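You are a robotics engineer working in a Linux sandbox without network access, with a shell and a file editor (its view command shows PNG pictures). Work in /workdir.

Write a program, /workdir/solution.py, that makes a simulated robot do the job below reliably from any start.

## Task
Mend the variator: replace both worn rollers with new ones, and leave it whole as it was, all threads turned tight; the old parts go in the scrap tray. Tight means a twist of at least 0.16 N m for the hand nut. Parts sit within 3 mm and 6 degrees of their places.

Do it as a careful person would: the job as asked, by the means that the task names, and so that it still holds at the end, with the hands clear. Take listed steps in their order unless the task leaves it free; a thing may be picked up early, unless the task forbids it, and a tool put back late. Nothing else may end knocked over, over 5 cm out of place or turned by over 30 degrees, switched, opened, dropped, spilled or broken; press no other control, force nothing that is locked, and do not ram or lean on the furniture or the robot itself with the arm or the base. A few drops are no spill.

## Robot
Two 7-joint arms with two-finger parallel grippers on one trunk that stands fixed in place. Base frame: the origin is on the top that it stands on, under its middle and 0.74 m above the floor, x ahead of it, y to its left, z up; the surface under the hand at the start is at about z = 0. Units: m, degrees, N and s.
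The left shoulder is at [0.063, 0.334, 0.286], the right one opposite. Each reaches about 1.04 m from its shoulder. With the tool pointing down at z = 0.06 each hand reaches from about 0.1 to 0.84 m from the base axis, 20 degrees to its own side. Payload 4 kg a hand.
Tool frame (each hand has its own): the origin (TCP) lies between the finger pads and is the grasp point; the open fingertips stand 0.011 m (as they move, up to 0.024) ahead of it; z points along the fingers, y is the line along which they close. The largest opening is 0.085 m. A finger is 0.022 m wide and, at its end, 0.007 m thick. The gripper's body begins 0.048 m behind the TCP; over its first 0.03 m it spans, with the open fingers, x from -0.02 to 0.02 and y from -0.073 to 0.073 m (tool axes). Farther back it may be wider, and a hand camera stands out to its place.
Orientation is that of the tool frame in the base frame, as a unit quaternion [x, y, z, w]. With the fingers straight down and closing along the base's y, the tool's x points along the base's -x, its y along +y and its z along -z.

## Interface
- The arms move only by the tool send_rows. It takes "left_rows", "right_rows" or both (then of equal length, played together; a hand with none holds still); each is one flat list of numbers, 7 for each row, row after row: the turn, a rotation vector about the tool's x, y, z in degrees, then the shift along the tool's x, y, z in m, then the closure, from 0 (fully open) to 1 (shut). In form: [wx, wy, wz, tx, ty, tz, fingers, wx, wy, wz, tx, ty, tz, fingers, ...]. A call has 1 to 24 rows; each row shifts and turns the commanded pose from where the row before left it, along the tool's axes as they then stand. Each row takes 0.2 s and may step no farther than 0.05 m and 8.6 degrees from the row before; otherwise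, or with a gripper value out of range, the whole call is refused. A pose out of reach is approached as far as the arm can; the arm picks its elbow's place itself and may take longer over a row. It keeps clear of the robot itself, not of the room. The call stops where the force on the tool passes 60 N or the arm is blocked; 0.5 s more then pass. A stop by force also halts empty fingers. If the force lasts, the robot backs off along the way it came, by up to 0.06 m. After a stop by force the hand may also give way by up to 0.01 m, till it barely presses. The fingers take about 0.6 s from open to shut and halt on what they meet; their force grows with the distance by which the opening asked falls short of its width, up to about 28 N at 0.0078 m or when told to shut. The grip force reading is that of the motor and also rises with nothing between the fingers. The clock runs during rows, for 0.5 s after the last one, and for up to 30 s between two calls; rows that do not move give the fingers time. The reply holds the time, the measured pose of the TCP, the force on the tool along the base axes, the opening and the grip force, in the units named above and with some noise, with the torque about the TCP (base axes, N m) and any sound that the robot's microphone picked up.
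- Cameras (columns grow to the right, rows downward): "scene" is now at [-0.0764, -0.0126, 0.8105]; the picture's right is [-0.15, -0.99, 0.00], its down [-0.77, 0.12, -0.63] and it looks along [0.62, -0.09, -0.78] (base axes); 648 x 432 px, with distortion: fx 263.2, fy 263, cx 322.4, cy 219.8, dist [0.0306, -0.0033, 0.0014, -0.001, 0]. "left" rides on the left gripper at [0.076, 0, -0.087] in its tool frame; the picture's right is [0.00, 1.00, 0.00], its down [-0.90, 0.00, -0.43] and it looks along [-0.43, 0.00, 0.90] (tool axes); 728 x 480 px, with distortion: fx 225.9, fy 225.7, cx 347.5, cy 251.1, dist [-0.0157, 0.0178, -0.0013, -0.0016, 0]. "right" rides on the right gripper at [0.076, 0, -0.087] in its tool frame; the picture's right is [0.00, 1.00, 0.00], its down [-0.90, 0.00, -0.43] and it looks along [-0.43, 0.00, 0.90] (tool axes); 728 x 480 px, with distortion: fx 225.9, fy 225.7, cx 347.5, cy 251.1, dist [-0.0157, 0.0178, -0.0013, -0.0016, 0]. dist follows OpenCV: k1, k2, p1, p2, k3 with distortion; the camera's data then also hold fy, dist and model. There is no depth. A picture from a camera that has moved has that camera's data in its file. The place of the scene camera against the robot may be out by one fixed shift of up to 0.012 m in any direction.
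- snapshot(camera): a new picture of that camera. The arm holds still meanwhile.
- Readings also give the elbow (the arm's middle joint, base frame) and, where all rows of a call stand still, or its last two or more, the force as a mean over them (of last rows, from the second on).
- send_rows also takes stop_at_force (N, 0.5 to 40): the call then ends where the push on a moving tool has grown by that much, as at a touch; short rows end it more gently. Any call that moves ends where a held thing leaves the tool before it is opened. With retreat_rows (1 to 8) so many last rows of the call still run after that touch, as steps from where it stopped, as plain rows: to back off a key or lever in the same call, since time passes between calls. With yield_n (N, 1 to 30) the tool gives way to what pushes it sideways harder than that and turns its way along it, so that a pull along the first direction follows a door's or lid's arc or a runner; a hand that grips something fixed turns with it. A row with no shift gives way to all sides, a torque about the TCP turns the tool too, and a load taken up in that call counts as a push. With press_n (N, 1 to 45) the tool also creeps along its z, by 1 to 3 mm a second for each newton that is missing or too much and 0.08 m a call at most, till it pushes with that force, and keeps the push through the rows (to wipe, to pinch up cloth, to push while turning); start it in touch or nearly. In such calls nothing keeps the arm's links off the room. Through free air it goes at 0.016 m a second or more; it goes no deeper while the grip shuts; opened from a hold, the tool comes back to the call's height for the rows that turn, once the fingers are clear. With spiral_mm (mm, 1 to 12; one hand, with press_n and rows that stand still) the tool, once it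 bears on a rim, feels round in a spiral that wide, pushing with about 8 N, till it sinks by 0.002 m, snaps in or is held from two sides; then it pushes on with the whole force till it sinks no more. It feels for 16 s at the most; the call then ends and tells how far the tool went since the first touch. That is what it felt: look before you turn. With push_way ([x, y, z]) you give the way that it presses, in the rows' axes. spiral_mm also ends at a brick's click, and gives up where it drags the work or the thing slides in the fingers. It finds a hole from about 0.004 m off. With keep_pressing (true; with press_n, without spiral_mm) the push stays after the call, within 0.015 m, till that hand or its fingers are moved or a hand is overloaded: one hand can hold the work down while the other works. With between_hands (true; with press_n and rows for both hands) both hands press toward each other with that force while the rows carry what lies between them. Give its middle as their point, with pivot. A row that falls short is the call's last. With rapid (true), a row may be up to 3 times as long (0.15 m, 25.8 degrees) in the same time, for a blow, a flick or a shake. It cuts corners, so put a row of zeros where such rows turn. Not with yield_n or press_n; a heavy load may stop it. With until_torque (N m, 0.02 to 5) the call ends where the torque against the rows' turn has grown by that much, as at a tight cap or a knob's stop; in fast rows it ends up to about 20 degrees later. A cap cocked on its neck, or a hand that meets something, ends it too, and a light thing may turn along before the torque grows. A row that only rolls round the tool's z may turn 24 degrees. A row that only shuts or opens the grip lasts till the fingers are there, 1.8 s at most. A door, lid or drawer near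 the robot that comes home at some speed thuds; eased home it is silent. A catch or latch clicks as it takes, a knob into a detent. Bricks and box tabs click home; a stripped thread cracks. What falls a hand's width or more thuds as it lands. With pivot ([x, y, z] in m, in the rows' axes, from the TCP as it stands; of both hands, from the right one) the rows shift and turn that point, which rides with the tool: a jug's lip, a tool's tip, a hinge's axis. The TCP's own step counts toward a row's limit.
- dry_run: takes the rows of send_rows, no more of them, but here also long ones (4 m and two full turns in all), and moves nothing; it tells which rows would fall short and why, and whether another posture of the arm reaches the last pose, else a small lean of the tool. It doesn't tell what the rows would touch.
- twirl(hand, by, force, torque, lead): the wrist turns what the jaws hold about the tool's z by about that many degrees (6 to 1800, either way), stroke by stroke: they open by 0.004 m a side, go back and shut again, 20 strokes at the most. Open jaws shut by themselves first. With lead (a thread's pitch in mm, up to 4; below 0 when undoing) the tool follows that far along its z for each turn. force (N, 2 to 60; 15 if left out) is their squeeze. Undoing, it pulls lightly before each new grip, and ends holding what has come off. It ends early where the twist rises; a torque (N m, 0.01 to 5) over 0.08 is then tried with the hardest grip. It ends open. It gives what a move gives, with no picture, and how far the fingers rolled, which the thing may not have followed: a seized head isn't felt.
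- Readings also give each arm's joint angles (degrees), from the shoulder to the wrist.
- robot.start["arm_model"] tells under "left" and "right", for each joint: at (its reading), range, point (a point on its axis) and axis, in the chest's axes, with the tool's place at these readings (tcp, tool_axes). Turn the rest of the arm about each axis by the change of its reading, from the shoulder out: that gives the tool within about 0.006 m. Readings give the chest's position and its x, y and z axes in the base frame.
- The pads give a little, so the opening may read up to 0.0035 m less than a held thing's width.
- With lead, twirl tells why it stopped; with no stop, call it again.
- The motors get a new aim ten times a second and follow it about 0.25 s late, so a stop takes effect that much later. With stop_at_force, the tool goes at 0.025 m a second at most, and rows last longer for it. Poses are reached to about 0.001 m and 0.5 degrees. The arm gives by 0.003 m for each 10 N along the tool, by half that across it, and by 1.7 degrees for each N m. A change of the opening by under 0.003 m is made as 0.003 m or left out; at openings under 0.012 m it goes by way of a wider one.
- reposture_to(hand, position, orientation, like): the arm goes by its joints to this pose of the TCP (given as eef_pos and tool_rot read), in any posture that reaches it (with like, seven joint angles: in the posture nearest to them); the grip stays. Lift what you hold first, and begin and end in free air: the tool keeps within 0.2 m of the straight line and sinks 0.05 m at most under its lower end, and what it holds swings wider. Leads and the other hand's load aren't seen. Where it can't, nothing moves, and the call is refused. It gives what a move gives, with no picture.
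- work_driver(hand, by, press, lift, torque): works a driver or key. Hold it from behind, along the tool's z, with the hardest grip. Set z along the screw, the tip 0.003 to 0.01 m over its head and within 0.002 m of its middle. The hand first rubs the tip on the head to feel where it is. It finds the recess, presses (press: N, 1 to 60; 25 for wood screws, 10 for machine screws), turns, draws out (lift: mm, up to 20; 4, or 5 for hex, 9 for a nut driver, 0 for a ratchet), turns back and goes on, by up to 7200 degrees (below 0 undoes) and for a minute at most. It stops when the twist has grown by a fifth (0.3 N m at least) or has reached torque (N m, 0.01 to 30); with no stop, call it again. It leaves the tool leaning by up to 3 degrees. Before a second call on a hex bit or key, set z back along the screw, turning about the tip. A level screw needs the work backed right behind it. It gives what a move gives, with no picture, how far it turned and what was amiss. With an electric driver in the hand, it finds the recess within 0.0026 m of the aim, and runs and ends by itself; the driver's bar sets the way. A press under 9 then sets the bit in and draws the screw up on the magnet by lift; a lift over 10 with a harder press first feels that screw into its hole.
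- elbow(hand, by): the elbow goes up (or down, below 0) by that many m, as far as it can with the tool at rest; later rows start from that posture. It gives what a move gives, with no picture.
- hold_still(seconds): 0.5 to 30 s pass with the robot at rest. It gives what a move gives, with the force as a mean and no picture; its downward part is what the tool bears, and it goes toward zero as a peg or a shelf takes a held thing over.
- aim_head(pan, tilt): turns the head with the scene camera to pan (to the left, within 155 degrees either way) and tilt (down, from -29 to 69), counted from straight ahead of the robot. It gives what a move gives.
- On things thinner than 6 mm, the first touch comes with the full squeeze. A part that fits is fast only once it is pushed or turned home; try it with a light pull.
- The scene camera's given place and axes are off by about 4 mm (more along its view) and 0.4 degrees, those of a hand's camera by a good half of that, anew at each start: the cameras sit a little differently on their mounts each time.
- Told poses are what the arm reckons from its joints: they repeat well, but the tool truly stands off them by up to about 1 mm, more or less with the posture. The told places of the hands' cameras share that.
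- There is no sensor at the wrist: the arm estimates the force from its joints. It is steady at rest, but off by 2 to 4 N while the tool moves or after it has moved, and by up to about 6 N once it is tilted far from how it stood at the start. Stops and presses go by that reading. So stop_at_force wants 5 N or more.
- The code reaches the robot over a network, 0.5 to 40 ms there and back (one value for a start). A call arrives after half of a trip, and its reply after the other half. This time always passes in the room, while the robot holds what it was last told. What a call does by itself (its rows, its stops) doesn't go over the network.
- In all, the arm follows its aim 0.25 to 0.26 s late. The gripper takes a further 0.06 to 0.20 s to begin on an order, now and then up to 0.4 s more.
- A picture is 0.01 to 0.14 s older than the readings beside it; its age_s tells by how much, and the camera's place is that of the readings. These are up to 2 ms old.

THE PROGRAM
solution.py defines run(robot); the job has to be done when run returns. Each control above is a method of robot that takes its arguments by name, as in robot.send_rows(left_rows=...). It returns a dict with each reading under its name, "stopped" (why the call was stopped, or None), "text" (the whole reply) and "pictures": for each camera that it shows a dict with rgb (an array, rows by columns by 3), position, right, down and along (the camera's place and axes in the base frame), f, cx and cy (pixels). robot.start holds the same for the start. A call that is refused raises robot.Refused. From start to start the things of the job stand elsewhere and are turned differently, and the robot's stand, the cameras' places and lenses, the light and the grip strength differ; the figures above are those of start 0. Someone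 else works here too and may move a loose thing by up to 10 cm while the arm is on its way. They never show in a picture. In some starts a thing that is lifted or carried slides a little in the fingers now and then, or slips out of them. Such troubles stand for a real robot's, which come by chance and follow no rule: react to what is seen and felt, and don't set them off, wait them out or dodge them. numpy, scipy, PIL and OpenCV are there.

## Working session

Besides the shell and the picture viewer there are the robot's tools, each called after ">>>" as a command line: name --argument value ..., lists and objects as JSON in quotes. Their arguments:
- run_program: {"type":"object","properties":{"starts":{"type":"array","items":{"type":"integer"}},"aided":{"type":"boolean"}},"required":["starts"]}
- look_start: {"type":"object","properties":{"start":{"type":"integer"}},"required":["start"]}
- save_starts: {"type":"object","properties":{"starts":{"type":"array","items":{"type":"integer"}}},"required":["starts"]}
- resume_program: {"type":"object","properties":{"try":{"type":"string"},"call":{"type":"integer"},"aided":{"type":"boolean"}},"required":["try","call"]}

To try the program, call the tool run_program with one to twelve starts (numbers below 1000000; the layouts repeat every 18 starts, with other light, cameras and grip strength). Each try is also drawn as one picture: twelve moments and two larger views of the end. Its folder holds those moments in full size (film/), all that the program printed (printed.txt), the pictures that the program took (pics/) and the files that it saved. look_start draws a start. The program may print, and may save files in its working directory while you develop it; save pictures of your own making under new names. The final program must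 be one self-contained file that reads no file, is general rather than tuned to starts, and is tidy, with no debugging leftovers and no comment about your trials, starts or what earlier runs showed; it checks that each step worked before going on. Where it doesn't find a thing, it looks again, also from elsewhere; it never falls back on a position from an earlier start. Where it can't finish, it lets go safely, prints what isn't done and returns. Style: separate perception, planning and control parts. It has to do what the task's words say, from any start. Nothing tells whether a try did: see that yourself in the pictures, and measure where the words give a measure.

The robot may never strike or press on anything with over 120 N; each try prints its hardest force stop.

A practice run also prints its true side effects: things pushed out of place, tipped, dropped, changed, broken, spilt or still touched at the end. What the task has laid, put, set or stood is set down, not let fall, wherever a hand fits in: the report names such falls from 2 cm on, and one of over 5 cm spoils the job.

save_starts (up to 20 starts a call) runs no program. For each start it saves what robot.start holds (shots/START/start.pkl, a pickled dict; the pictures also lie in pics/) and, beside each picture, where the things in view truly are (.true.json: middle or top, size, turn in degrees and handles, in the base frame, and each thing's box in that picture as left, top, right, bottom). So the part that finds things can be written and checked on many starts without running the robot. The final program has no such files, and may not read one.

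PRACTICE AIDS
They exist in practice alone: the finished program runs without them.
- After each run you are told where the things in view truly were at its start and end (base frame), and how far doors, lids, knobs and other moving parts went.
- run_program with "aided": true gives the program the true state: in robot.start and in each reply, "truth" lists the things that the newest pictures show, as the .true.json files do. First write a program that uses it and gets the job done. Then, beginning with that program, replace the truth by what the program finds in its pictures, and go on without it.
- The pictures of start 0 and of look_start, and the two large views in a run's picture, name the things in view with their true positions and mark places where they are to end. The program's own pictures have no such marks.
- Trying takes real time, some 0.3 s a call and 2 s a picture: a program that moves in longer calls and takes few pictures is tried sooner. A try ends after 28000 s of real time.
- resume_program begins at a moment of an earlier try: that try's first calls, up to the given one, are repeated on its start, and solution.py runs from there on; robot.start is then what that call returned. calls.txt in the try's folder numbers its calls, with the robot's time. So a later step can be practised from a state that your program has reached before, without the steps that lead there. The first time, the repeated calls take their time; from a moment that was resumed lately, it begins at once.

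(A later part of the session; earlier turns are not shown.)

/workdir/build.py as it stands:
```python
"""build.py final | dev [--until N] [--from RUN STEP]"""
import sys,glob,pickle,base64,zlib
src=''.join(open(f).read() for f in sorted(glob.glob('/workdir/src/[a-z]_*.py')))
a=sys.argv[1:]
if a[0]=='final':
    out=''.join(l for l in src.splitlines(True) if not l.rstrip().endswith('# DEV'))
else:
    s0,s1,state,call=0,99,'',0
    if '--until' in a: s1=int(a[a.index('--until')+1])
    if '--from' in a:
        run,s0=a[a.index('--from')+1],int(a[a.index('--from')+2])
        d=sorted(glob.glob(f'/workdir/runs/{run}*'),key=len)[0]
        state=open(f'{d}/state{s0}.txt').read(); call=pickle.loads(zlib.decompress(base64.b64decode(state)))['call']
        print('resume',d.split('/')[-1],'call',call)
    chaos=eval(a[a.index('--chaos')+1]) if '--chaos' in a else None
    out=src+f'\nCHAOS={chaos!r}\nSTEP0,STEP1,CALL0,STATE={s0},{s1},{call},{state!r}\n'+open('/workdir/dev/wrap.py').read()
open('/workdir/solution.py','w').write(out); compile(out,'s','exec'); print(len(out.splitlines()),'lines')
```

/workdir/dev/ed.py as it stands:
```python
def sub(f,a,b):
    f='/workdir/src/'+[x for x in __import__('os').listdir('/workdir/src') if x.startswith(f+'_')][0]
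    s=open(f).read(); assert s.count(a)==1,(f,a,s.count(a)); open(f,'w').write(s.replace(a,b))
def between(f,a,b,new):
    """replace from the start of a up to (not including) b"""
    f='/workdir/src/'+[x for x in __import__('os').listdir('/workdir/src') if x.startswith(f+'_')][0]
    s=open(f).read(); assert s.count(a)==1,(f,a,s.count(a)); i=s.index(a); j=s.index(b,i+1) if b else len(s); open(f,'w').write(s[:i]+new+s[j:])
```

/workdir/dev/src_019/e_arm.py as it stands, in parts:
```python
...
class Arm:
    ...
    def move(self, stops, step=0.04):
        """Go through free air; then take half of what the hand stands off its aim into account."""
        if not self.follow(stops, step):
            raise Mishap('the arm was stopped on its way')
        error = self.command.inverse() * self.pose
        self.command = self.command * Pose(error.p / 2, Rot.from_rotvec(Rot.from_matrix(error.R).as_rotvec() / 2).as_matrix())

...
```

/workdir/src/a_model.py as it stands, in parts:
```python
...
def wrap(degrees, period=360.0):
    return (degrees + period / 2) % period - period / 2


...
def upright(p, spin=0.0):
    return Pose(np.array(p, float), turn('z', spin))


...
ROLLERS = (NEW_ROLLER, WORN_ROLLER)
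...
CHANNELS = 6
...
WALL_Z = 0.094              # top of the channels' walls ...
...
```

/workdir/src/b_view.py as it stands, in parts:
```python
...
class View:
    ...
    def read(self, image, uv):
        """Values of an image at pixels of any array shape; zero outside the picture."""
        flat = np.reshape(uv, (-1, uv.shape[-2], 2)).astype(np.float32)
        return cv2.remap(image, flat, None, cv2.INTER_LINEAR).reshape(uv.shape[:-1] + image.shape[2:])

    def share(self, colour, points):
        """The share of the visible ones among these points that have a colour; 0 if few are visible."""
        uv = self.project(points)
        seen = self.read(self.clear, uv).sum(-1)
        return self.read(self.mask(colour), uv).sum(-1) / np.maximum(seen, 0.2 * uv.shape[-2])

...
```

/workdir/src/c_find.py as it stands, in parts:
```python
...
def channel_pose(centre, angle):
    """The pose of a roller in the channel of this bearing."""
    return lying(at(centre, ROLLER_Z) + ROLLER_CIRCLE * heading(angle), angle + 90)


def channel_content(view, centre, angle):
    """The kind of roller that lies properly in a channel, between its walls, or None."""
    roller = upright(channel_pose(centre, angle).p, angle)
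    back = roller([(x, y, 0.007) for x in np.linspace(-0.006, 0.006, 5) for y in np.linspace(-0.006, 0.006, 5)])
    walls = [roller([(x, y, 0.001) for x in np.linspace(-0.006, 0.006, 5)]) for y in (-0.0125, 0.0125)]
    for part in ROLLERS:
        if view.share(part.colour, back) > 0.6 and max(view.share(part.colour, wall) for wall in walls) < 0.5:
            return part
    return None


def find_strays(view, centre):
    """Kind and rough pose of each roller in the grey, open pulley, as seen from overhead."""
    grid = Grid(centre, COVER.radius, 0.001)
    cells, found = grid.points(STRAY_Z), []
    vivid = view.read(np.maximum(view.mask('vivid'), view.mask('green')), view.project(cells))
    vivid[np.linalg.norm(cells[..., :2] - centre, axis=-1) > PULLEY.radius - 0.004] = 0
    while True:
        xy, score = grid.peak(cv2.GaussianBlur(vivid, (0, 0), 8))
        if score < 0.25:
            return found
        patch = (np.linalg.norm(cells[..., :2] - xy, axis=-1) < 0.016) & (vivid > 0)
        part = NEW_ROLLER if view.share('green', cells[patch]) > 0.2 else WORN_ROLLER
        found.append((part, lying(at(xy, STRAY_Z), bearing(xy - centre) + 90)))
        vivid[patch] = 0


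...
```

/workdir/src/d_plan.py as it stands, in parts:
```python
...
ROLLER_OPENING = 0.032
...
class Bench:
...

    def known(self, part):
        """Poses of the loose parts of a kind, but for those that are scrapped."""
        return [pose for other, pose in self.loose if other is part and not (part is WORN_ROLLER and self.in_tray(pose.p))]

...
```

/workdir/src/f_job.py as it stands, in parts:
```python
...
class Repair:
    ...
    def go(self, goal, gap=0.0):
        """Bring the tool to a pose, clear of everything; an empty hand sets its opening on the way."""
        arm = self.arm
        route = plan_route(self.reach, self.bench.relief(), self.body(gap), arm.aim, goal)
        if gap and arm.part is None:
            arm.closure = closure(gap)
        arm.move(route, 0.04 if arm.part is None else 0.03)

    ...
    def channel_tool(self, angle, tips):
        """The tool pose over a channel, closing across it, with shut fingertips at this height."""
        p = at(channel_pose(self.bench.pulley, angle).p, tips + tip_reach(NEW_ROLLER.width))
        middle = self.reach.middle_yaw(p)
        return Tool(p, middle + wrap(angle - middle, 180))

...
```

```bash
cd /workdir; sed -n 251,700p src/f_job.py
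```

```text
    def is_above(self, grip):
        aim, goal = self.arm.aim, grip.tool.raised(HOVER)
        return np.linalg.norm(aim.p - goal.p) < 0.012 and abs(aim.yaw - goal.yaw) < 16 and abs(aim.lean - goal.lean) < 10

    def grasp(self, part, pose, grip, short=0.003):
        """Go down into a grip, or stop at a touch so much short of it, and take the part."""
        arm = self.arm
        if not self.is_above(grip):
            self.go(grip.tool.raised(HOVER), grip.opening)
        arm.closure = closure(grip.opening)
        arm.move([grip.tool.raised(0.022)])
        blocked = arm.feel(grip.tool) and arm.pose.p[2] > grip.tool.p[2] + short
        if blocked or not arm.take(part, pose, ROLLER_OPENING if part in ROLLERS else 0.0):
            self.bench.misses.append(grip.tool)
            raise Mishap(f'the fingers did not get hold of the {part.name}')
        self.bench.forget(part, pose.p)

    def fetch(self, part):
        """End with a loose part held the way it goes in; one that lies badly is first laid down anew."""
        arm = self.arm
        for _ in range(6):
            if arm.part is None:
                self.pick_up(part)
            if held_well(part, arm.in_hand):
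                return
            self.lay_down(plan_relay(self.bench, self.reach, part, arm.in_hand, arm.aim))
        raise Failure(f'the {part.name} could not be brought into a good grip')

    def lay_down(self, tool, level=BOARD_Z):
        """Lower the held part till it touches, near the height of this tool pose, and let go."""
        arm, part = self.arm, self.arm.part
        log('lay', part.name, tool)  # DEV
        if tool is None:
            raise Failure(f'there is no room for the {part.name}')
        self.go(tool.raised(0.02))
        if arm.feel(tool.raised(-0.002)) and arm.pose.p[2] > tool.p[2] + 0.004:
            arm.feel(tool.raised(-0.002))
        self.bench.note(part, come_to_rest(part, arm.held, level))
        arm.release(arm.gap + (0.014 if level == BOARD_Z else 0.009))
        self.rise(0.03)

    # ---- taking the variator apart -----------------------------------------------------------

    def take_off(self, part):
        def attempt():
            self.take_in_hand(part)
            self.lay_down(plan_parking(self.bench, self.reach, part, self.arm.in_hand, WORK_YAW))
            return True

        self.persist(attempt)

    def take_in_hand(self, part):
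        """End with a round part held, from the spindle or from wherever it lies; it may have fallen back."""
        bench = self.bench
        if self.arm.part is None and not bench.known(part) and (part in bench.stack or part is not NUT):
            view = self.view_seated(part, self.stroke_yaws()[0] if part is NUT else WORK_YAW)
            if view is not None:
                self.note_sightings(view, NEW_ROLLER, bench.centre, 0.2)
                if part is PLATE and bench.posts is None:
                    bench.posts = plate_spin(view, bench.seated(PLATE))
                self.lift_off(part)
                return
            if part is NUT and bench.nut_base < SPINDLE_TOP - 0.003:
                raise Mishap('the hand nut is not seen on the spindle')
            bench.stack = [other for other in bench.stack if other is not part]
        self.fetch(part)

    def lift_off(self, part):
        arm, bench = self.arm, self.bench
        if part is NUT:
            self.unscrew_nut()
        else:
            self.grip_on_spindle(part)
        bench.stack = [other for other in bench.stack if other is not part]
        arm.move([arm.aim.at_height(SPINDLE_TOP + 0.012 + part.grip)], 0.01)

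    def grip_on_spindle(self, part):
        """Take a part that sits on the spindle, also if it is caught a little too high."""
        arm, bench = self.arm, self.bench
        tool = Tool(bench.seated(part).p + part.grip * UP, WORK_YAW)
        arm.move([tool.at_height(arm.aim.p[2]), tool.at_height(SPINDLE_TOP + 0.03), tool.raised(0.018)], 0.02)
        if arm.feel(tool) and arm.pose.p[2] > tool.p[2] + 0.003:
            tool = tool.at_height(arm.pose.p[2] + 0.003)
            arm.move([tool])
        if not arm.take(part, upright(tool.p - part.grip * UP, bench.posts - 30 if part is PLATE else 0.0)):
            raise Mishap(f'the fingers missed the {part.name}')

    def stroke_yaws(self, centre=None):
        """The two ends of a stroke of the wrist."""
        middle = self.reach.middle_yaw(at(self.bench.centre if centre is None else centre, 0))
        return middle - STROKE / 2, middle + STROKE / 2

    def regrip_nut(self, yaw):
        """Bring open fingers round the nut on its thread, with this yaw."""
        arm = self.arm
        arm.part = None
        tool = Tool(self.bench.seated(NUT).p + NUT.grip * UP, yaw)
        if arm.pose.p[2] > tool.p[2] + 0.016:
            arm.set_fingers(NUT_OPENING)
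            self.go(tool.raised(0.022))
            if arm.feel(tool):
                raise Mishap('the fingers came down on the hand nut')
        elif not arm.roll(yaw - arm.aim.yaw, NUT_OPENING):
            raise Mishap('the wrist was stopped at the nut')
        elif np.linalg.norm(arm.pose.p - tool.p) > 0.0008 or abs(arm.aim.lean) > 1:
            arm.move([tool])

    def turn_nut(self, degrees, **options):
        """Shut the fingers and turn the nut, to the left if above 0; tell whether it went all the way."""
        arm, bench = self.arm, self.bench
        before = arm.aim.yaw
        free = arm.roll(degrees, 0, THREAD_PITCH, **options)
        bench.nut_base = float(np.clip(bench.nut_base + THREAD_PITCH * (arm.aim.yaw - before) / 360, NUT.seat, SPINDLE_TOP + 0.001))
        log('stroke', free, arm.aim.yaw, arm.measured().yaw - arm.aim.yaw, arm.twist, bench.nut_base)  # DEV
        if abs(arm.gap - NUT.width) > 0.003:
            raise Mishap('the fingers lost the hand nut')
        return free

    def nut_comes_free(self):
        """Pull lightly at the nut."""
        start = self.arm.aim
        if not self.arm.feel(start.raised(0.004), step=0.001):
            return True
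        self.arm.follow([start])
        return False

    def unscrew_nut(self):
        arm = self.arm
        for _ in range(12):
            self.regrip_nut(self.stroke_yaws()[0])
            self.turn_nut(STROKE)
            if self.bench.nut_base > SPINDLE_TOP - 0.002 and self.nut_comes_free():
                arm.hold(NUT, upright(arm.pose.p - NUT.grip * UP))
                return
        raise Failure('the hand nut does not come off')

    # ---- the rollers -----------------------------------------------------------------------

    def read_channels(self):
        """Look into the open pulley; note each channel's bearing and what it holds, and any roller astray."""
        bench = self.bench
        view = self.view_variator()
        spin = pulley_spin(view, bench.pulley)
        bench.posts += wrap(spin + 30 - bench.posts, 60)
        bench.channels = [(spin + 60 * k, channel_content(view, bench.pulley, spin + 60 * k)) for k in range(CHANNELS)]
        for part, pose in bench.rollers_in_place():
            view.hide(pose(part.outline), 3)
        bench.strays = find_strays(view, bench.pulley)
        log('channels', bench.pulley, spin, bench.posts, [p and p.name[0] for _, p in bench.channels], [(p.name, q) for p, q in bench.strays])  # DEV

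    def channels_with(self, kind):
        return [angle for angle, part in self.bench.channels if part is kind]

    def channel_tool(self, angle, tips):
        """The tool pose over a channel, closing across it, with shut fingertips at this height."""
        p = at(channel_pose(self.bench.pulley, angle).p, tips + tip_reach(NEW_ROLLER.width))
        middle = self.reach.middle_yaw(p)
        return Tool(p, middle + wrap(angle - middle, 180))

    def lift_roller(self, part, angle):
        """Take a roller out of its channel, by as much of its faces as stands over the walls."""
        arm = self.arm
        tips = WALL_Z + 0.002
        self.go(self.channel_tool(angle, 0.13), ROLLER_OPENING)
        arm.move([self.channel_tool(angle, tips + 0.012)])
        for _ in range(4):
            if arm.feel(self.channel_tool(angle, tips)) and arm.pose.p[2] > self.channel_tool(angle, tips + 0.004).p[2]:
                raise Mishap('the fingers came down on the pulley')
            if arm.take(part, channel_pose(self.bench.pulley, angle)):
                self.rise(0.03)
                return
            tips += 0.0015 if arm.gap > part.width else -0.0015
            arm.set_fingers(ROLLER_OPENING)
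        raise Mishap(f'the fingers missed the {part.name}')

    def astray(self, kind):
        return [pose for part, pose in self.bench.strays if part is kind]

    def lift_stray(self, part):
        """Take a roller that has fallen into the pulley beside its channel, or askew into it."""
        pose = self.astray(part)[0]
        grip = plan_groping(self.bench, self.reach, pose, self.arm.aim.yaw)
        log('pick stray', part.name, pose, grip)  # DEV
        if grip is None:
            raise Mishap(f'the {part.name} lies out of reach in the pulley')
        self.grasp(part, pose, grip, short=0.012)
        self.rise(0.03)
        self.bench.strays = [stray for stray in self.bench.strays if stray[1] is not pose]

    def see_tray(self, view):
        """Update the tray's pose and what lies in it from a view; tell whether it was seen."""
        bench = self.bench
        near = bench.board.pose.p if bench.tray is None else bench.tray.p
        tray = find_tray(view, bench.board, near, 0.4 if bench.tray is None else 0.13)
        if tray is not None:
            bench.move_tray(tray, scrap_in_tray(view, tray), hidden=self.arm.part is not None)
        log('tray', tray, [pose for _, pose in bench.loose if bench.in_tray(pose.p)])  # DEV
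        return tray is not None

    def find_the_tray(self):
        near = self.bench.board.pose.p if self.bench.tray is None else self.bench.tray.p
        if not any(self.see_tray(view) for view in self.viewpoints(near)):
            raise Failure('the scrap tray was not found')

    def scrap_held(self):
        """Lay the held roller in the scrap tray."""
        arm, bench = self.arm, self.bench
        if bench.tray is None:
            self.find_the_tray()
        for _ in range(4):
            tool = plan_scrapping(bench, self.reach, arm.part, arm.in_hand)
            if tool is not None:
                self.go(tool.raised(0.075))
                view = self.look()
            if tool is None or not self.see_tray(view):
                self.find_the_tray()
                continue
            tool = plan_scrapping(bench, self.reach, arm.part, arm.in_hand)
            if tool is not None and apart(tool.p, arm.aim.p) < 0.05:
                self.lay_down(tool, bench.tray.p[2] + TRAY_FLOOR)
                return
        raise Failure('no way was found into the scrap tray')

    def scrap_worn_rollers(self):
        """Empty the channels of worn rollers. One that is lost on its way is sought again at the end."""
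        try:
            self.persist(self.scrap_one, tries=16)
        except Failure:
            if self.astray(WORN_ROLLER) or self.arm.part is not None or len(self.channels_with(None)) < WORN_COUNT:
                raise

    def scrap_one(self):
        """Bring a worn roller into the tray, from its channel or from where it fell; tell whether none was left."""
        if self.arm.part is None:
            if PLATE not in self.bench.stack:
                self.read_channels()
            worn = self.channels_with(WORN_ROLLER)
            if self.astray(WORN_ROLLER):
                self.lift_stray(WORN_ROLLER)
            elif worn:
                self.lift_roller(WORN_ROLLER, worn[0])
            else:
                self.find_the_tray()
                if len(self.bench.scrap()) >= WORN_COUNT:
                    return True
                self.pick_up(WORN_ROLLER)
        self.scrap_held()
        return False

    def fit_new_rollers(self):
        self.persist(self.fit_one, tries=16)

    def fit_one(self):
        """Lay a new roller in an empty channel; tell whether none was left to fill."""
        arm = self.arm
        if arm.part is None:
            self.read_channels()
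            if len(self.channels_with(NEW_ROLLER)) == CHANNELS:
                return True
            if self.astray(NEW_ROLLER):
                self.lift_stray(NEW_ROLLER)
        self.fetch(NEW_ROLLER)
        self.read_channels()
        if not self.channels_with(None):
            raise Failure('no empty channel is seen')
        angle = self.channels_with(None)[0]
        tool = self.channel_tool(angle, WALL_Z + 0.0015)
        offset = (tool.pose * arm.in_hand).p - channel_pose(self.bench.pulley, angle).p - 0.0015 * heading(angle)
        tool = Tool(tool.p - at(offset, min(offset[2], 0)), tool.yaw)
        self.go(tool.raised(0.035))
        arm.move([tool.raised(0.016)])
        if arm.feel(tool) and arm.pose.p[2] > tool.p[2] + 0.004:
            raise Mishap('the new roller did not go into its channel')
        arm.release(ROLLER_OPENING)
        self.rise(0.03)
        return False

    # ---- building the variator up ----------------------------------------------------------

    def put_on(self, part):
        self.persist(lambda: self.try_putting_on(part), tries=10)

    def try_putting_on(self, part):
        arm, bench = self.arm, self.bench
        if part not in bench.stack:
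            yaw = self.bring_over_spindle(part)
            if part is NUT:
                self.start_thread(yaw)
            else:
                self.lower_onto_seat(part, yaw)
            bench.stack.append(part)
        if part is NUT:
            self.screw_nut_down()
        arm.move([arm.aim.at_height(OVER_SPINDLE)], 0.02)
        if self.view_seated(part, arm.aim.yaw) is None:
            if part is not NUT:
                bench.stack.remove(part)
            raise Mishap(f'the {part.name} is not seen in its place')
        return True

    def seating_tool(self, part, yaw, base):
        """The tool pose that holds the part level on the spindle's axis, its underside at `base`."""
        lean = tipped(self.arm.in_hand)
        tool = Tool(np.zeros(3), yaw, lean if abs(lean) > 1.5 else 0.0)
        return Tool(at(self.bench.centre, base) - (tool.pose * self.arm.in_hand).p, tool.yaw, tool.lean)

    def seating_yaw(self, part):
        """The yaw that gives the part the turn it had; the plate's shoes have to meet the posts."""
        arm = self.arm
        if part is NUT:
            return self.stroke_yaws()[1]
        change = wrap(self.bench.posts - 30 - arm.held.spin, 120) if part is PLATE else -arm.held.spin
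        yaw = self.reach.tool(at(self.bench.centre, 0), arm.aim.yaw + change).yaw
        yaws = (yaw, yaw + 120, yaw - 120)
        return next((y for y in yaws if self.reach.allows(self.seating_tool(part, y, part.seat))), yaw)

    def bring_over_spindle(self, part):
        """Hold a part just over the spindle's tip, with both measured. Gives the tool's yaw."""
        arm, bench = self.arm, self.bench
        if arm.part is not None:
            self.see_variator(self.look_over(bench.centre + 0.035 * heading(arm.aim.yaw)[:2], 0.31))
        self.take_in_hand(part)
        self.go(self.seating_tool(part, self.seating_yaw(part), SPINDLE_TOP + 0.014))
        view = self.look()
        if not held_well(part, arm.in_hand):
            raise Mishap(f'the {part.name} has turned in the fingers')
        if part in (WASHER, NUT):
            self.see_variator(view)
        yaw = self.seating_yaw(part)
        arm.move([self.seating_tool(part, yaw, SPINDLE_TOP + 0.006)])
        return yaw

    def lower_onto_seat(self, part, yaw):
        arm = self.arm
        seat = self.seating_tool(part, yaw, part.seat)
        for _ in range(2):
            touched = arm.feel(seat.raised(-0.004))
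            log('seat', part.name, touched, arm.pose.p - seat.p)  # DEV
            if touched and arm.pose.p[2] < seat.p[2] + 0.002:
                arm.release(part.width + 0.014)
                return
        arm.move([seat.raised(SPINDLE_TOP + 0.012 - part.seat)], 0.01)
        raise Mishap(f'the {part.name} did not come down on its seat')

    def start_thread(self, yaw):
        """Set the nut on the spindle's tip, give it most of a turn, and feel that it holds."""
        arm = self.arm
        on_tip = self.seating_tool(NUT, yaw, SPINDLE_TOP - 0.001)
        touched = arm.feel(on_tip.raised(-0.006), step=0.002)
        log('nut touch', touched, arm.pose.p - on_tip.p)  # DEV
        if not touched:
            raise Mishap('the hand nut did not meet the spindle')
        base = SPINDLE_TOP - 0.001 + arm.pose.p[2] - on_tip.p[2]
        arm.follow([self.seating_tool(NUT, yaw - a, base - THREAD_PITCH * a / 360) for a in np.linspace(0, STROKE, 24)[1:]])
        if self.nut_comes_free():
            raise Mishap('the thread did not take')
        self.bench.nut_base = SPINDLE_TOP - 0.001 - THREAD_PITCH * STROKE / 360

    def screw_nut_down(self):
        bench = self.bench
        for _ in range(14):
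            self.regrip_nut(self.stroke_yaws()[1])
            if self.turn_nut(-STROKE, until_torque=0.25) and bench.nut_base > NUT.seat:
                continue
            if all(self.tighten() for _ in range(2)):
                if bench.nut_base > NUT.seat + 0.004:
                    self.lift_off(NUT)
                    raise Mishap('the hand nut jammed on its way down')
                bench.nut_base = NUT.seat
                return
        raise Failure('the hand nut does not get tight')

    def tighten(self):
        """Turn the nut on by small steps, then open fingers likewise; tell whether its twist was enough higher."""
        def twists(gap, count):
            felt = []
            for _ in range(count):
                self.arm.roll(-8, gap, per_row=3)
                felt.append(self.arm.felt_twist())
            return felt

        end = self.stroke_yaws()[0]
        if self.arm.aim.yaw < end + 70:
            self.regrip_nut(end + 140)
        holding, idle = twists(0, 5)[-3:], twists(NUT_OPENING, 3)
        log('tighten', holding, idle)  # DEV
        return np.mean(holding) - np.mean(idle) > TIGHT

    # ---- the end ---------------------------------------------------------------------------

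    def inspect(self):
        """See that the variator is whole and the old rollers are in the tray."""
        if self.view_seated(COVER, self.arm.aim.yaw) is None:
            raise Failure('the variator does not look whole')
        self.persist(self.scrap_one)

    def lay_aside(self):
        """Set the held part down where there is room, else on whatever lies straight below."""
        arm, bench = self.arm, self.bench
        if arm.part in ROLLERS or not held_well(arm.part, arm.in_hand):
            tool = plan_relay(bench, self.reach, arm.part, arm.in_hand, arm.aim)
        else:
            tool = plan_parking(bench, self.reach, arm.part, arm.in_hand, WORK_YAW)
        self.lay_down(tool or arm.aim.raised(-bench.relief().clearance(arm.pose(self.body()))))

    def withdraw(self):
        """Set down whatever is still held, and bring the hand clear."""
        arm = self.arm
        for _ in range(3):
            try:
                if arm.part is not None:
                    self.lay_aside()
            except Mishap as mishap:
                self.recover(mishap)
        if arm.part is None and arm.closure > closure(arm.gap + 0.004):
            arm.set_fingers(arm.gap + 0.012)
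        high = arm.aim.at_height(max(arm.aim.p[2], 0.25))
        arm.follow([high if self.reach.allows(high, PASSING) else self.reach.gate(high)], 0.02)


def run(robot):
    repair = Repair(robot)
    steps = repair.steps()
    for number, (name, step) in enumerate(steps):
        if skip(repair, number):  # DEV
            continue  # DEV
        try:
            step()
        except (Failure, robot.Refused) as trouble:
            repair.withdraw()
            print(f'Could not {name}: {trouble}. Not done:', '; '.join(name for name, _ in steps[number:]) + '.')
            return
    repair.withdraw()
    print('The variator is mended.')
```

```bash
cd /workdir; cat dev/wrap.py; cat dev/t1.py; cat dev/brief.sh; cat dev/ends.py; cat dev/ed.py
```

```text
# ---------------- dev wrapper ----------------
import pickle, base64, time, traceback, builtins, zlib
np.set_printoptions(suppress=True, linewidth=250, precision=4)
_LOG = open('log.txt', 'w')
def _fmt(x):
    if isinstance(x, Pose): return f'<{np.round(x.p*1000,1).tolist()} ax{np.round(np.degrees(x.axis[:2]),1).tolist()} sp{x.spin:.1f}>'
    if isinstance(x, Tool): return f'T<{np.round(x.p*1000,1).tolist()} y{x.yaw:.1f} l{x.lean:.1f}>'
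    if isinstance(x, Grip): return f'G({_fmt(x.tool)} cost={x.cost:.0f})'
    if isinstance(x, np.ndarray): return str(np.round(x * 1000, 1).tolist())
    if isinstance(x, (list, tuple)): return '[' + ' '.join(_fmt(y) for y in x) + ']'
    if isinstance(x, (float, np.floating)): return f'{x:.4g}'
    return str(x)
def log(*a): builtins.print('   ', *[_fmt(x) for x in a], file=_LOG, flush=True)
def print(*a):
    builtins.print(*a); builtins.print('!!!', *a, file=_LOG, flush=True)
_REPAIR = []
def _chaos(s, name, kw):
    '''practice only: let a carried part go on purpose, to see how the program recovers'''
    if not CHAOS or name != 'send_rows' or not _REPAIR or 'right_rows' not in kw or len(kw) > 1: return None
    arm = _REPAIR[0].arm
    rows = np.reshape(kw['right_rows'], (-1, 7)).copy()
    if CHAOS == 'pulley':
        if arm.part not in ROLLERS or apart(arm.pose.p, _REPAIR[0].bench.centre) > 0.06 or not 0.14 < arm.pose.p[2] < 0.165 or rows[-1, 6] < 0.99: return None
        if not hasattr(s, 'rng'):
            s.rng = np.random.default_rng(int(s.start['pictures']['scene']['rgb'].sum()) if 'scene' in s.start.get('pictures', {}) else 1); s.hits = {}
        if s.hits.get(arm.part.name, 0) >= 3 or s.rng.random() > 0.8: return None
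        s.hits[arm.part.name] = s.hits.get(arm.part.name, 0) + 1
        out = heading(bearing(arm.pose.p - at(_REPAIR[0].bench.centre, 0)))
        shift = arm.pose.R.T @ (out * s.rng.uniform(0, 0.012) + np.cross(UP, out) * s.rng.uniform(-0.024, 0.024) + UP * (s.rng.uniform(0.142, 0.155) - arm.pose.p[2]))
        rows = np.tile([0, 0, 0, 0, 0, 0, 1.0], (10, 1)); rows[:2, 3:6] = shift / 2; rows[3:6, 6] = closure(arm.gap + 0.008); rows[6, 5] = -0.02
        kw['right_rows'] = rows.ravel().tolist()
        return f'INJECTED drop of {arm.part.name} over the pulley'
    if arm.part is None or len(rows) < 4 or rows[-1, 6] < 0.99 or np.linalg.norm(rows[:, 3:6], axis=1).sum() < 0.08: return None
    if not hasattr(s, 'rng'):
        s.rng = np.random.default_rng(int(s.start['pictures']['scene']['rgb'].sum()) if 'scene' in s.start.get('pictures', {}) else 1); s.hits = {}
    low = arm.pose.p[2] < 0.08
    if s.hits.get(arm.part.name, 0) >= 3 or s.rng.random() > (CHAOS[0] if low else CHAOS[1]): return None
    s.hits[arm.part.name] = s.hits.get(arm.part.name, 0) + 1
    k = int(s.rng.integers(3, 7)) if low and s.rng.random() > CHAOS[2] else int(s.rng.integers(1, len(rows)))
    k = min(k, len(rows) - 1)
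    rows = np.vstack([rows[:k + 1], np.tile([0, 0, 0, 0, 0, 0, 1.0], (4, 1))])[:24]
    rows[k:k + 2, 6] = closure(arm.gap + 0.008)
    kw['right_rows'] = rows.ravel().tolist()
    return f'INJECTED drop of {arm.part.name} at row {k}'
class _Spy:
    def __init__(s, robot):
        s._r = robot; s.n = CALL0; s.start = robot.start; s.Refused = robot.Refused; s.truth = {}; s.cpu = time.process_time()
        s.out = open('replies.pkl', 'wb'); pickle.dump(('start', {}, s._plain(robot.start)), s.out)
    def _plain(s, rep):
        rep = dict(rep)
        rep['pictures'] = {k: {**v, 'rgb': None, 'png': cv2.imencode('.png', v['rgb'])[1]} for k, v in (rep.get('pictures') or {}).items()}
        return rep
    def __getattr__(s, name):
        if name == 'rng': raise AttributeError
        f = getattr(s._r, name)
        def call(**kw):
            cpu = time.process_time() - s.cpu
            hit = _chaos(s, name, kw)
            rep = f(**kw); s.n += 1
            if hit: rep = {**rep, 'stopped': hit}
            pickle.dump((name, kw, s._plain(rep)), s.out); s.out.flush()
            rows = kw.get('right_rows') or kw.get('left_rows') or []
            opts = ' '.join(f'{k[:5]}={v}' for k, v in kw.items() if k in ('stop_at_force', 'until_torque'))
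            extra = [l for l in rep['text'].split('\n') if any(w in l for w in ('sound', 'heard', 'out of reach'))]
            if name != 'snapshot': R = Rot.from_quat(rep['right_tool_rot']).as_matrix(); j = rep['right_joint angles']
            if name == 'snapshot': builtins.print(f'{s.n} snap', f'cpu{cpu:.1f}' if cpu > 0.4 else '', file=_LOG)
            else: builtins.print(f"{s.n} {rep['clock']:.1f} {name[:4]} {len(rows)//7 or ''} {opts} {np.round(np.array(rep['right_eef_pos'])*1000,1).tolist()} y{bearing(R[:,1])-90:.1f} g{rep['right_finger_gap']*1000:.1f} F{rep['right_ft_force']} Tz{rep['right_torque'][2]} j{j[2]:.0f},{j[6]:.0f}",
                           f'cpu{cpu:.1f}' if cpu > 0.4 else '', (rep['stopped'] or '')[:70], *[e[:150] for e in extra], file=_LOG, flush=True)
            t = rep.get('truth')
            if name == 'snapshot' and t:
                for x in (t.get('things', t) if isinstance(t, dict) else t):
                    line = f"{x['name']} {np.round(np.array(x.get('centre', x.get('top', [0,0,0])))*1000).astype(int).tolist()} yaw {x.get('yaw')} tilt {x.get('tilt')}"
                    if line not in s.truth and s.truth.get('on'): builtins.print('      T', line, file=_LOG)
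                    s.truth[line] = 1
                s.truth['on'] = 1
            s.cpu = time.process_time()
            return rep
        return call
def _dump(o):
    if isinstance(o, Part): return ('@part', o.name)
    if isinstance(o, (Pose, Tool, Board, Reach, Arm, Bench)):
        d = {k: _dump(v) for k, v in vars(o).items() if k not in ('robot', 'bare', 'grid', 'far')}
        return ('@' + type(o).__name__, d)
    if isinstance(o, (list, tuple)): return ('@seq', type(o) is tuple, [_dump(x) for x in o])
    return o
def _load(o, robot):
    if isinstance(o, tuple):
        if o[0] == '@part': return next(p for p in globals().values() if isinstance(p, Part) and p.name == o[1])
        if o[0] == '@seq': r = [_load(x, robot) for x in o[2]]; return tuple(r) if o[1] else r
        d = {k: _load(v, robot) for k, v in o[1].items()}; cls = globals()[o[0][1:]]
        x = Bench(d['board'], d['centre']) if cls is Bench else cls.__new__(cls)
        vars(x).update(d)
        if cls is Arm: x.robot = robot
        return x
    return o
def skip(repair, number):
    _REPAIR[:] = [repair]
    if number < STEP0: return True
    if number > STEP1: raise SystemExit
    if number == STEP0 and STATE:
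        vars(repair).update({k: _load(v, repair.robot) for k, v in pickle.loads(zlib.decompress(base64.b64decode(STATE)))['vars'].items()})
    state = {'vars': {k: _dump(v) for k, v in vars(repair).items() if k != 'robot'}, 'call': repair.robot.n, 'start': {k: repair.robot.start[k] for k in ('arm_model', 'chest position')}}
    open(f'state{number}.txt', 'wb').write(base64.b64encode(zlib.compress(pickle.dumps(state))))
    builtins.print(f'=== step {number} {repair.steps()[number][0]} (after call {repair.robot.n})', file=_LOG, flush=True)
    return False
_run = run
def run(robot):
    spy = _Spy(robot)
    if STATE: spy.start = {**pickle.loads(zlib.decompress(base64.b64decode(STATE)))['start'], **robot.start}
    try: _run(spy)
    except SystemExit: pass
    except Exception:
        traceback.print_exc(file=_LOG); _LOG.flush(); raise
import sys,glob,pickle
exec(''.join(open(f).read() for f in sorted(glob.glob('/workdir/src/[a-f]_*.py'))))
np.set_printoptions(suppress=True, linewidth=200, precision=2)
CAL=np.load('/workdir/dev/cal0.npy')
GAPS={'005f0':0.044,'005g':0.0355,'005g2':0.0355,'005h':0.05,'005h2':0.05,'006w0':0.034,'006w1':0.034,'006w2':0.05,'006c0':0.05,'006c1':0.05,'006c2':0.028,'006c3':0.028,'006c4':0.028,'006c5':0.028,'006r0':0.05,'006r1':0.05,'006r2':0.05,'006r3':0.05,'007p0':0.03,'007p1':0.03,'007p2':0.05}
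def old(run,name,cal=CAL):
    d=pickle.load(open(glob.glob(f'/workdir/runs/{run}*/{name}.pkl')[0],'rb'))
    v=View(d['pic'],d.get('gap',GAPS.get(run+name,0.085)),Pose(np.array(d['p']),Rot.from_quat(d['q']).as_matrix()),cal); v.truth=d.get('truth'); v.name=run+name
    return v
def shot(k,cam):
    s=pickle.load(open(f'/workdir/shots/{k}/start.pkl','rb'))
    if cam=='scene': return View(s['pictures'][cam])
    return View(s['pictures'][cam],s[cam+'_finger_gap'],Pose(np.array(s[cam+'_eef_pos']),Rot.from_quat(s[cam+'_tool_rot']).as_matrix()))
def show(ims,cols=2,f='/workdir/v.png'):
    ims=list(ims)
    while len(ims)%cols: ims.append(np.zeros_like(ims[0]))
    cv2.imwrite(f,np.vstack([np.hstack(ims[i:i+cols]) for i in range(0,len(ims),cols)])[:,:,::-1])
def log(*a): pass
def replies(run):
    f=open(rundir(run)+'/replies.pkl','rb'); out=[]
    while True:
        try: out.append(pickle.load(f))
        except Exception: break
    return out
def state(run,n):
    import base64,zlib
    W=open('/workdir/dev/wrap.py').read(); exec(W[W.index('def _load'):W.index('def skip')],globals())
    d=rundir(run)
    st=pickle.loads(zlib.decompress(base64.b64decode(open(f'{d}/state{n}.txt').read())))
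    class S: pass
    s=S(); vars(s).update({k:_load(v,None) for k,v in st['vars'].items()}); s.call=st['call']; return s
def views(run,mount=None,gain=None,call0=0):
    """{call number: View} of all right-hand snapshots of a run"""
    if mount is None:
        d=rundir(run)
        ns=[int(f.split('state')[-1][:-4]) for f in glob.glob(d+'/state*.txt')]
        s=state(run,max(ns)); mount,gain=s.mount,s.gain; call0=state(run,min(ns)).call
    out={}; last=None
    for n,(name,kw,rep) in enumerate(replies(run)):
        if 'right_eef_pos' in rep: last=rep
        if name=='snapshot' and kw['camera']=='right':
            pic=dict(rep['pictures']['right']); pic['rgb']=cv2.imdecode(pic['png'],1)
            v=View(pic,last['right_finger_gap'],Pose(np.array(last['right_eef_pos']),Rot.from_quat(last['right_tool_rot']).as_matrix()),mount,gain)
            v.truth=rep.get('truth'); out[n+call0]=v
    return out
def label(im,t):
    im=im.copy(); cv2.putText(im,str(t),(5,22),0,0.7,(255,0,0),2); return im
def P(p): return None if p is None else f'<{np.round(p.p*1000,1).tolist()} ax{np.round(np.degrees(p.axis[:2]),1).tolist()} sp{p.spin:.1f}>'
def things(v,name):
    t=v.truth or []
    return [x for x in (t.get('things',t) if isinstance(t,dict) else t) if x['name']==name]
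def draw(v,items,s=4,at_=None,size=(320,260)):
    im=cv2.resize(v.rgb,None,fx=s,fy=s,interpolation=cv2.INTER_CUBIC)
    for part,pose,col in items:
      if pose is None: continue
      for sh in part.shapes:
        pts,_=silhouette(v,pose,sh[0])
        for u in v.project(pose(pts)): cv2.circle(im,tuple(np.rint((u+0.5)*s-0.5).astype(int).tolist()),1,col,-1)
    if at_ is None: return im
    u=(v.project(np.array(at_))*s).astype(int); u=np.clip(u,size,(im.shape[1]-size[0],im.shape[0]-size[1]))
    return im[u[1]-size[1]:u[1]+size[1],u[0]-size[0]:u[0]+size[0]]
def calls(run,pat):
    """snapshot call numbers whose following log lines match"""
    import re
    out=[];last=None
    for l in open(rundir(run)+'/log.txt'):
        m=re.match(r'(\d+) snap',l)
        if m: last=int(m.group(1))
        elif re.search(pat,l) and last not in out: out.append(last)
    return out

def rundir(run): return sorted(glob.glob(f'/workdir/runs/{run}*'),key=len)[0]
#!/bin/sh
# brief.sh run-glob : the telling lines of the logs
for d in /workdir/runs/$1*; do echo "## $d"; grep -E "^    (hold|tighten|seat|nut touch|relay|scrap at|search|calibration|board <)|^!!!|heard|sound|out of reach|Traceback|Error" $d/log.txt | sed -E 's/ sp-?[0-9.]+//g' | cut -c1-${2:-170}; done
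import sys,glob,cv2,numpy as np
ims=[]
for d in sorted(glob.glob(f'/workdir/runs/{sys.argv[1]}*')):
    ps=sorted(glob.glob(d+'/pics/*right.png'))[-2:]
    row=[cv2.resize(cv2.imread(p),(364,240),interpolation=cv2.INTER_AREA) for p in ps]
    im=np.hstack(row); cv2.putText(im,d.split('_')[-1],(5,22),0,0.7,(0,0,255),2); ims.append(im)
while len(ims)%2: ims.append(np.zeros_like(ims[0]))
cv2.imwrite('/workdir/v.png',np.vstack([np.hstack(ims[i:i+2]) for i in range(0,len(ims),2)]))
def sub(f,a,b):
    f='/workdir/src/'+[x for x in __import__('os').listdir('/workdir/src') if x.startswith(f+'_')][0]
    s=open(f).read(); assert s.count(a)==1,(f,a,s.count(a)); open(f,'w').write(s.replace(a,b))
def between(f,a,b,new):
    """replace from the start of a up to (not including) b"""
    f='/workdir/src/'+[x for x in __import__('os').listdir('/workdir/src') if x.startswith(f+'_')][0]
    s=open(f).read(); assert s.count(a)==1,(f,a,s.count(a)); i=s.index(a); j=s.index(b,i+1) if b else len(s); open(f,'w').write(s[:i]+new+s[j:])
```

```bash
cd /workdir; cat > dev/e9.py <<'EOF'
exec(open('dev/ed.py').read())
between('c', 'def channel_content(', 'def find_strays', '''def channel_content(view, centre, angle, before):
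    """The kind of roller that lies properly in a channel, or None. One not there before has to show between its walls."""
    roller = upright(channel_pose(centre, angle).p, angle)
    back = roller([(x, y, 0.007) for x in np.linspace(-0.006, 0.006, 5) for y in np.linspace(-0.006, 0.006, 5)])
    walls = [roller([(x, y, 0.001) for x in np.linspace(-0.006, 0.006, 5)]) for y in (-0.0125, 0.0125)]
    for part in ROLLERS:
        between_walls = max(view.share(part.colour, wall) for wall in walls) < 0.5
        if view.share(part.colour, back) > 0.6 and (part is before or between_walls):
            return part
    return None


''')
sub('f', '''        bench.channels = [(spin + 60 * k, channel_content(view, bench.pulley, spin + 60 * k)) for k in range(CHANNELS)]
''', '''        bench.channels = [(angle, channel_content(view, bench.pulley, angle, bench.roller_at(angle)))
                          for angle in spin + 60 * np.arange(CHANNELS)]
''')
sub('d', '''    def known(self, part):''', '''    def roller_at(self, angle):
        """The kind of roller last seen in the channel of about this bearing, or None."""
        return next((part for other, part in self.channels if abs(wrap(other - angle)) < 15), None)

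    def known(self, part):''')
EOF
python dev/e9.py; grep -n "channel_content" -r dev/*.py | head; cat dev/sbench.py
```

```text
dev/e9.py:2:between('c', 'def channel_content(', 'def find_strays', '''def channel_content(view, centre, angle, before):
dev/e9.py:15:sub('f', '''        bench.channels = [(spin + 60 * k, channel_content(view, bench.pulley, spin + 60 * k)) for k in range(CHANNELS)]
dev/e9.py:16:''', '''        bench.channels = [(angle, channel_content(view, bench.pulley, angle, bench.roller_at(angle)))
exec(open('/workdir/dev/t1.py').read())
D=pickle.load(open('/workdir/dev/stray.pkl','rb'))
def mk(d):
    v=View.__new__(View); vars(v).update({k:(Pose(**x) if isinstance(x,dict) and 'R' in x else x) for k,x in d['view'].items()})
    v.rgb=cv2.imdecode(v.rgb,1); v.smooth=cv2.GaussianBlur(v.rgb.astype(np.float32),(0,0),0.7)
    cam=v.camera; v.adjust(np.zeros(6),v.gain); v.camera=cam
    return v
def strays_true(d):
    c,spin,ch=d['info']; placed=[channel_pose(c,spin+60*k).p for k in range(6) if ch[k]!='None']
    return [r for r in d['rs'] if all(np.linalg.norm(r[1]-p)>0.006 for p in placed)]
def prep(d):
    v=mk(d); c,spin,ch=d['info']
    for k in range(6):
        if ch[k]!='None': v.hide(channel_pose(c,spin+60*k)(NEW_ROLLER.outline),HIDE)
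    return v
HIDE=3
```

```bash
cd /workdir; cat > dev/e10.py <<'EOF'
exec(open('dev/ed.py').read())
sub('f', '''        tips = WALL_Z + 0.002
        self.go(self.channel_tool(angle, 0.13), ROLLER_OPENING)
        arm.move([self.channel_tool(angle, tips + 0.012)])
''', '''        tips = WALL_Z + 0.002
        self.go(self.channel_tool(angle, 0.13), ROLLER_OPENING)
        arm.move([self.channel_tool(angle, tips + 0.012)])
        self.bench.channels = [(other, None if other == angle else kind) for other, kind in self.bench.channels]
''')
EOF
python dev/e10.py; rm -rf dev/src_021; cp -r src dev/src_021; python build.py dev --until 6 --chaos "'pulley'"
```

```text
2219 lines
```

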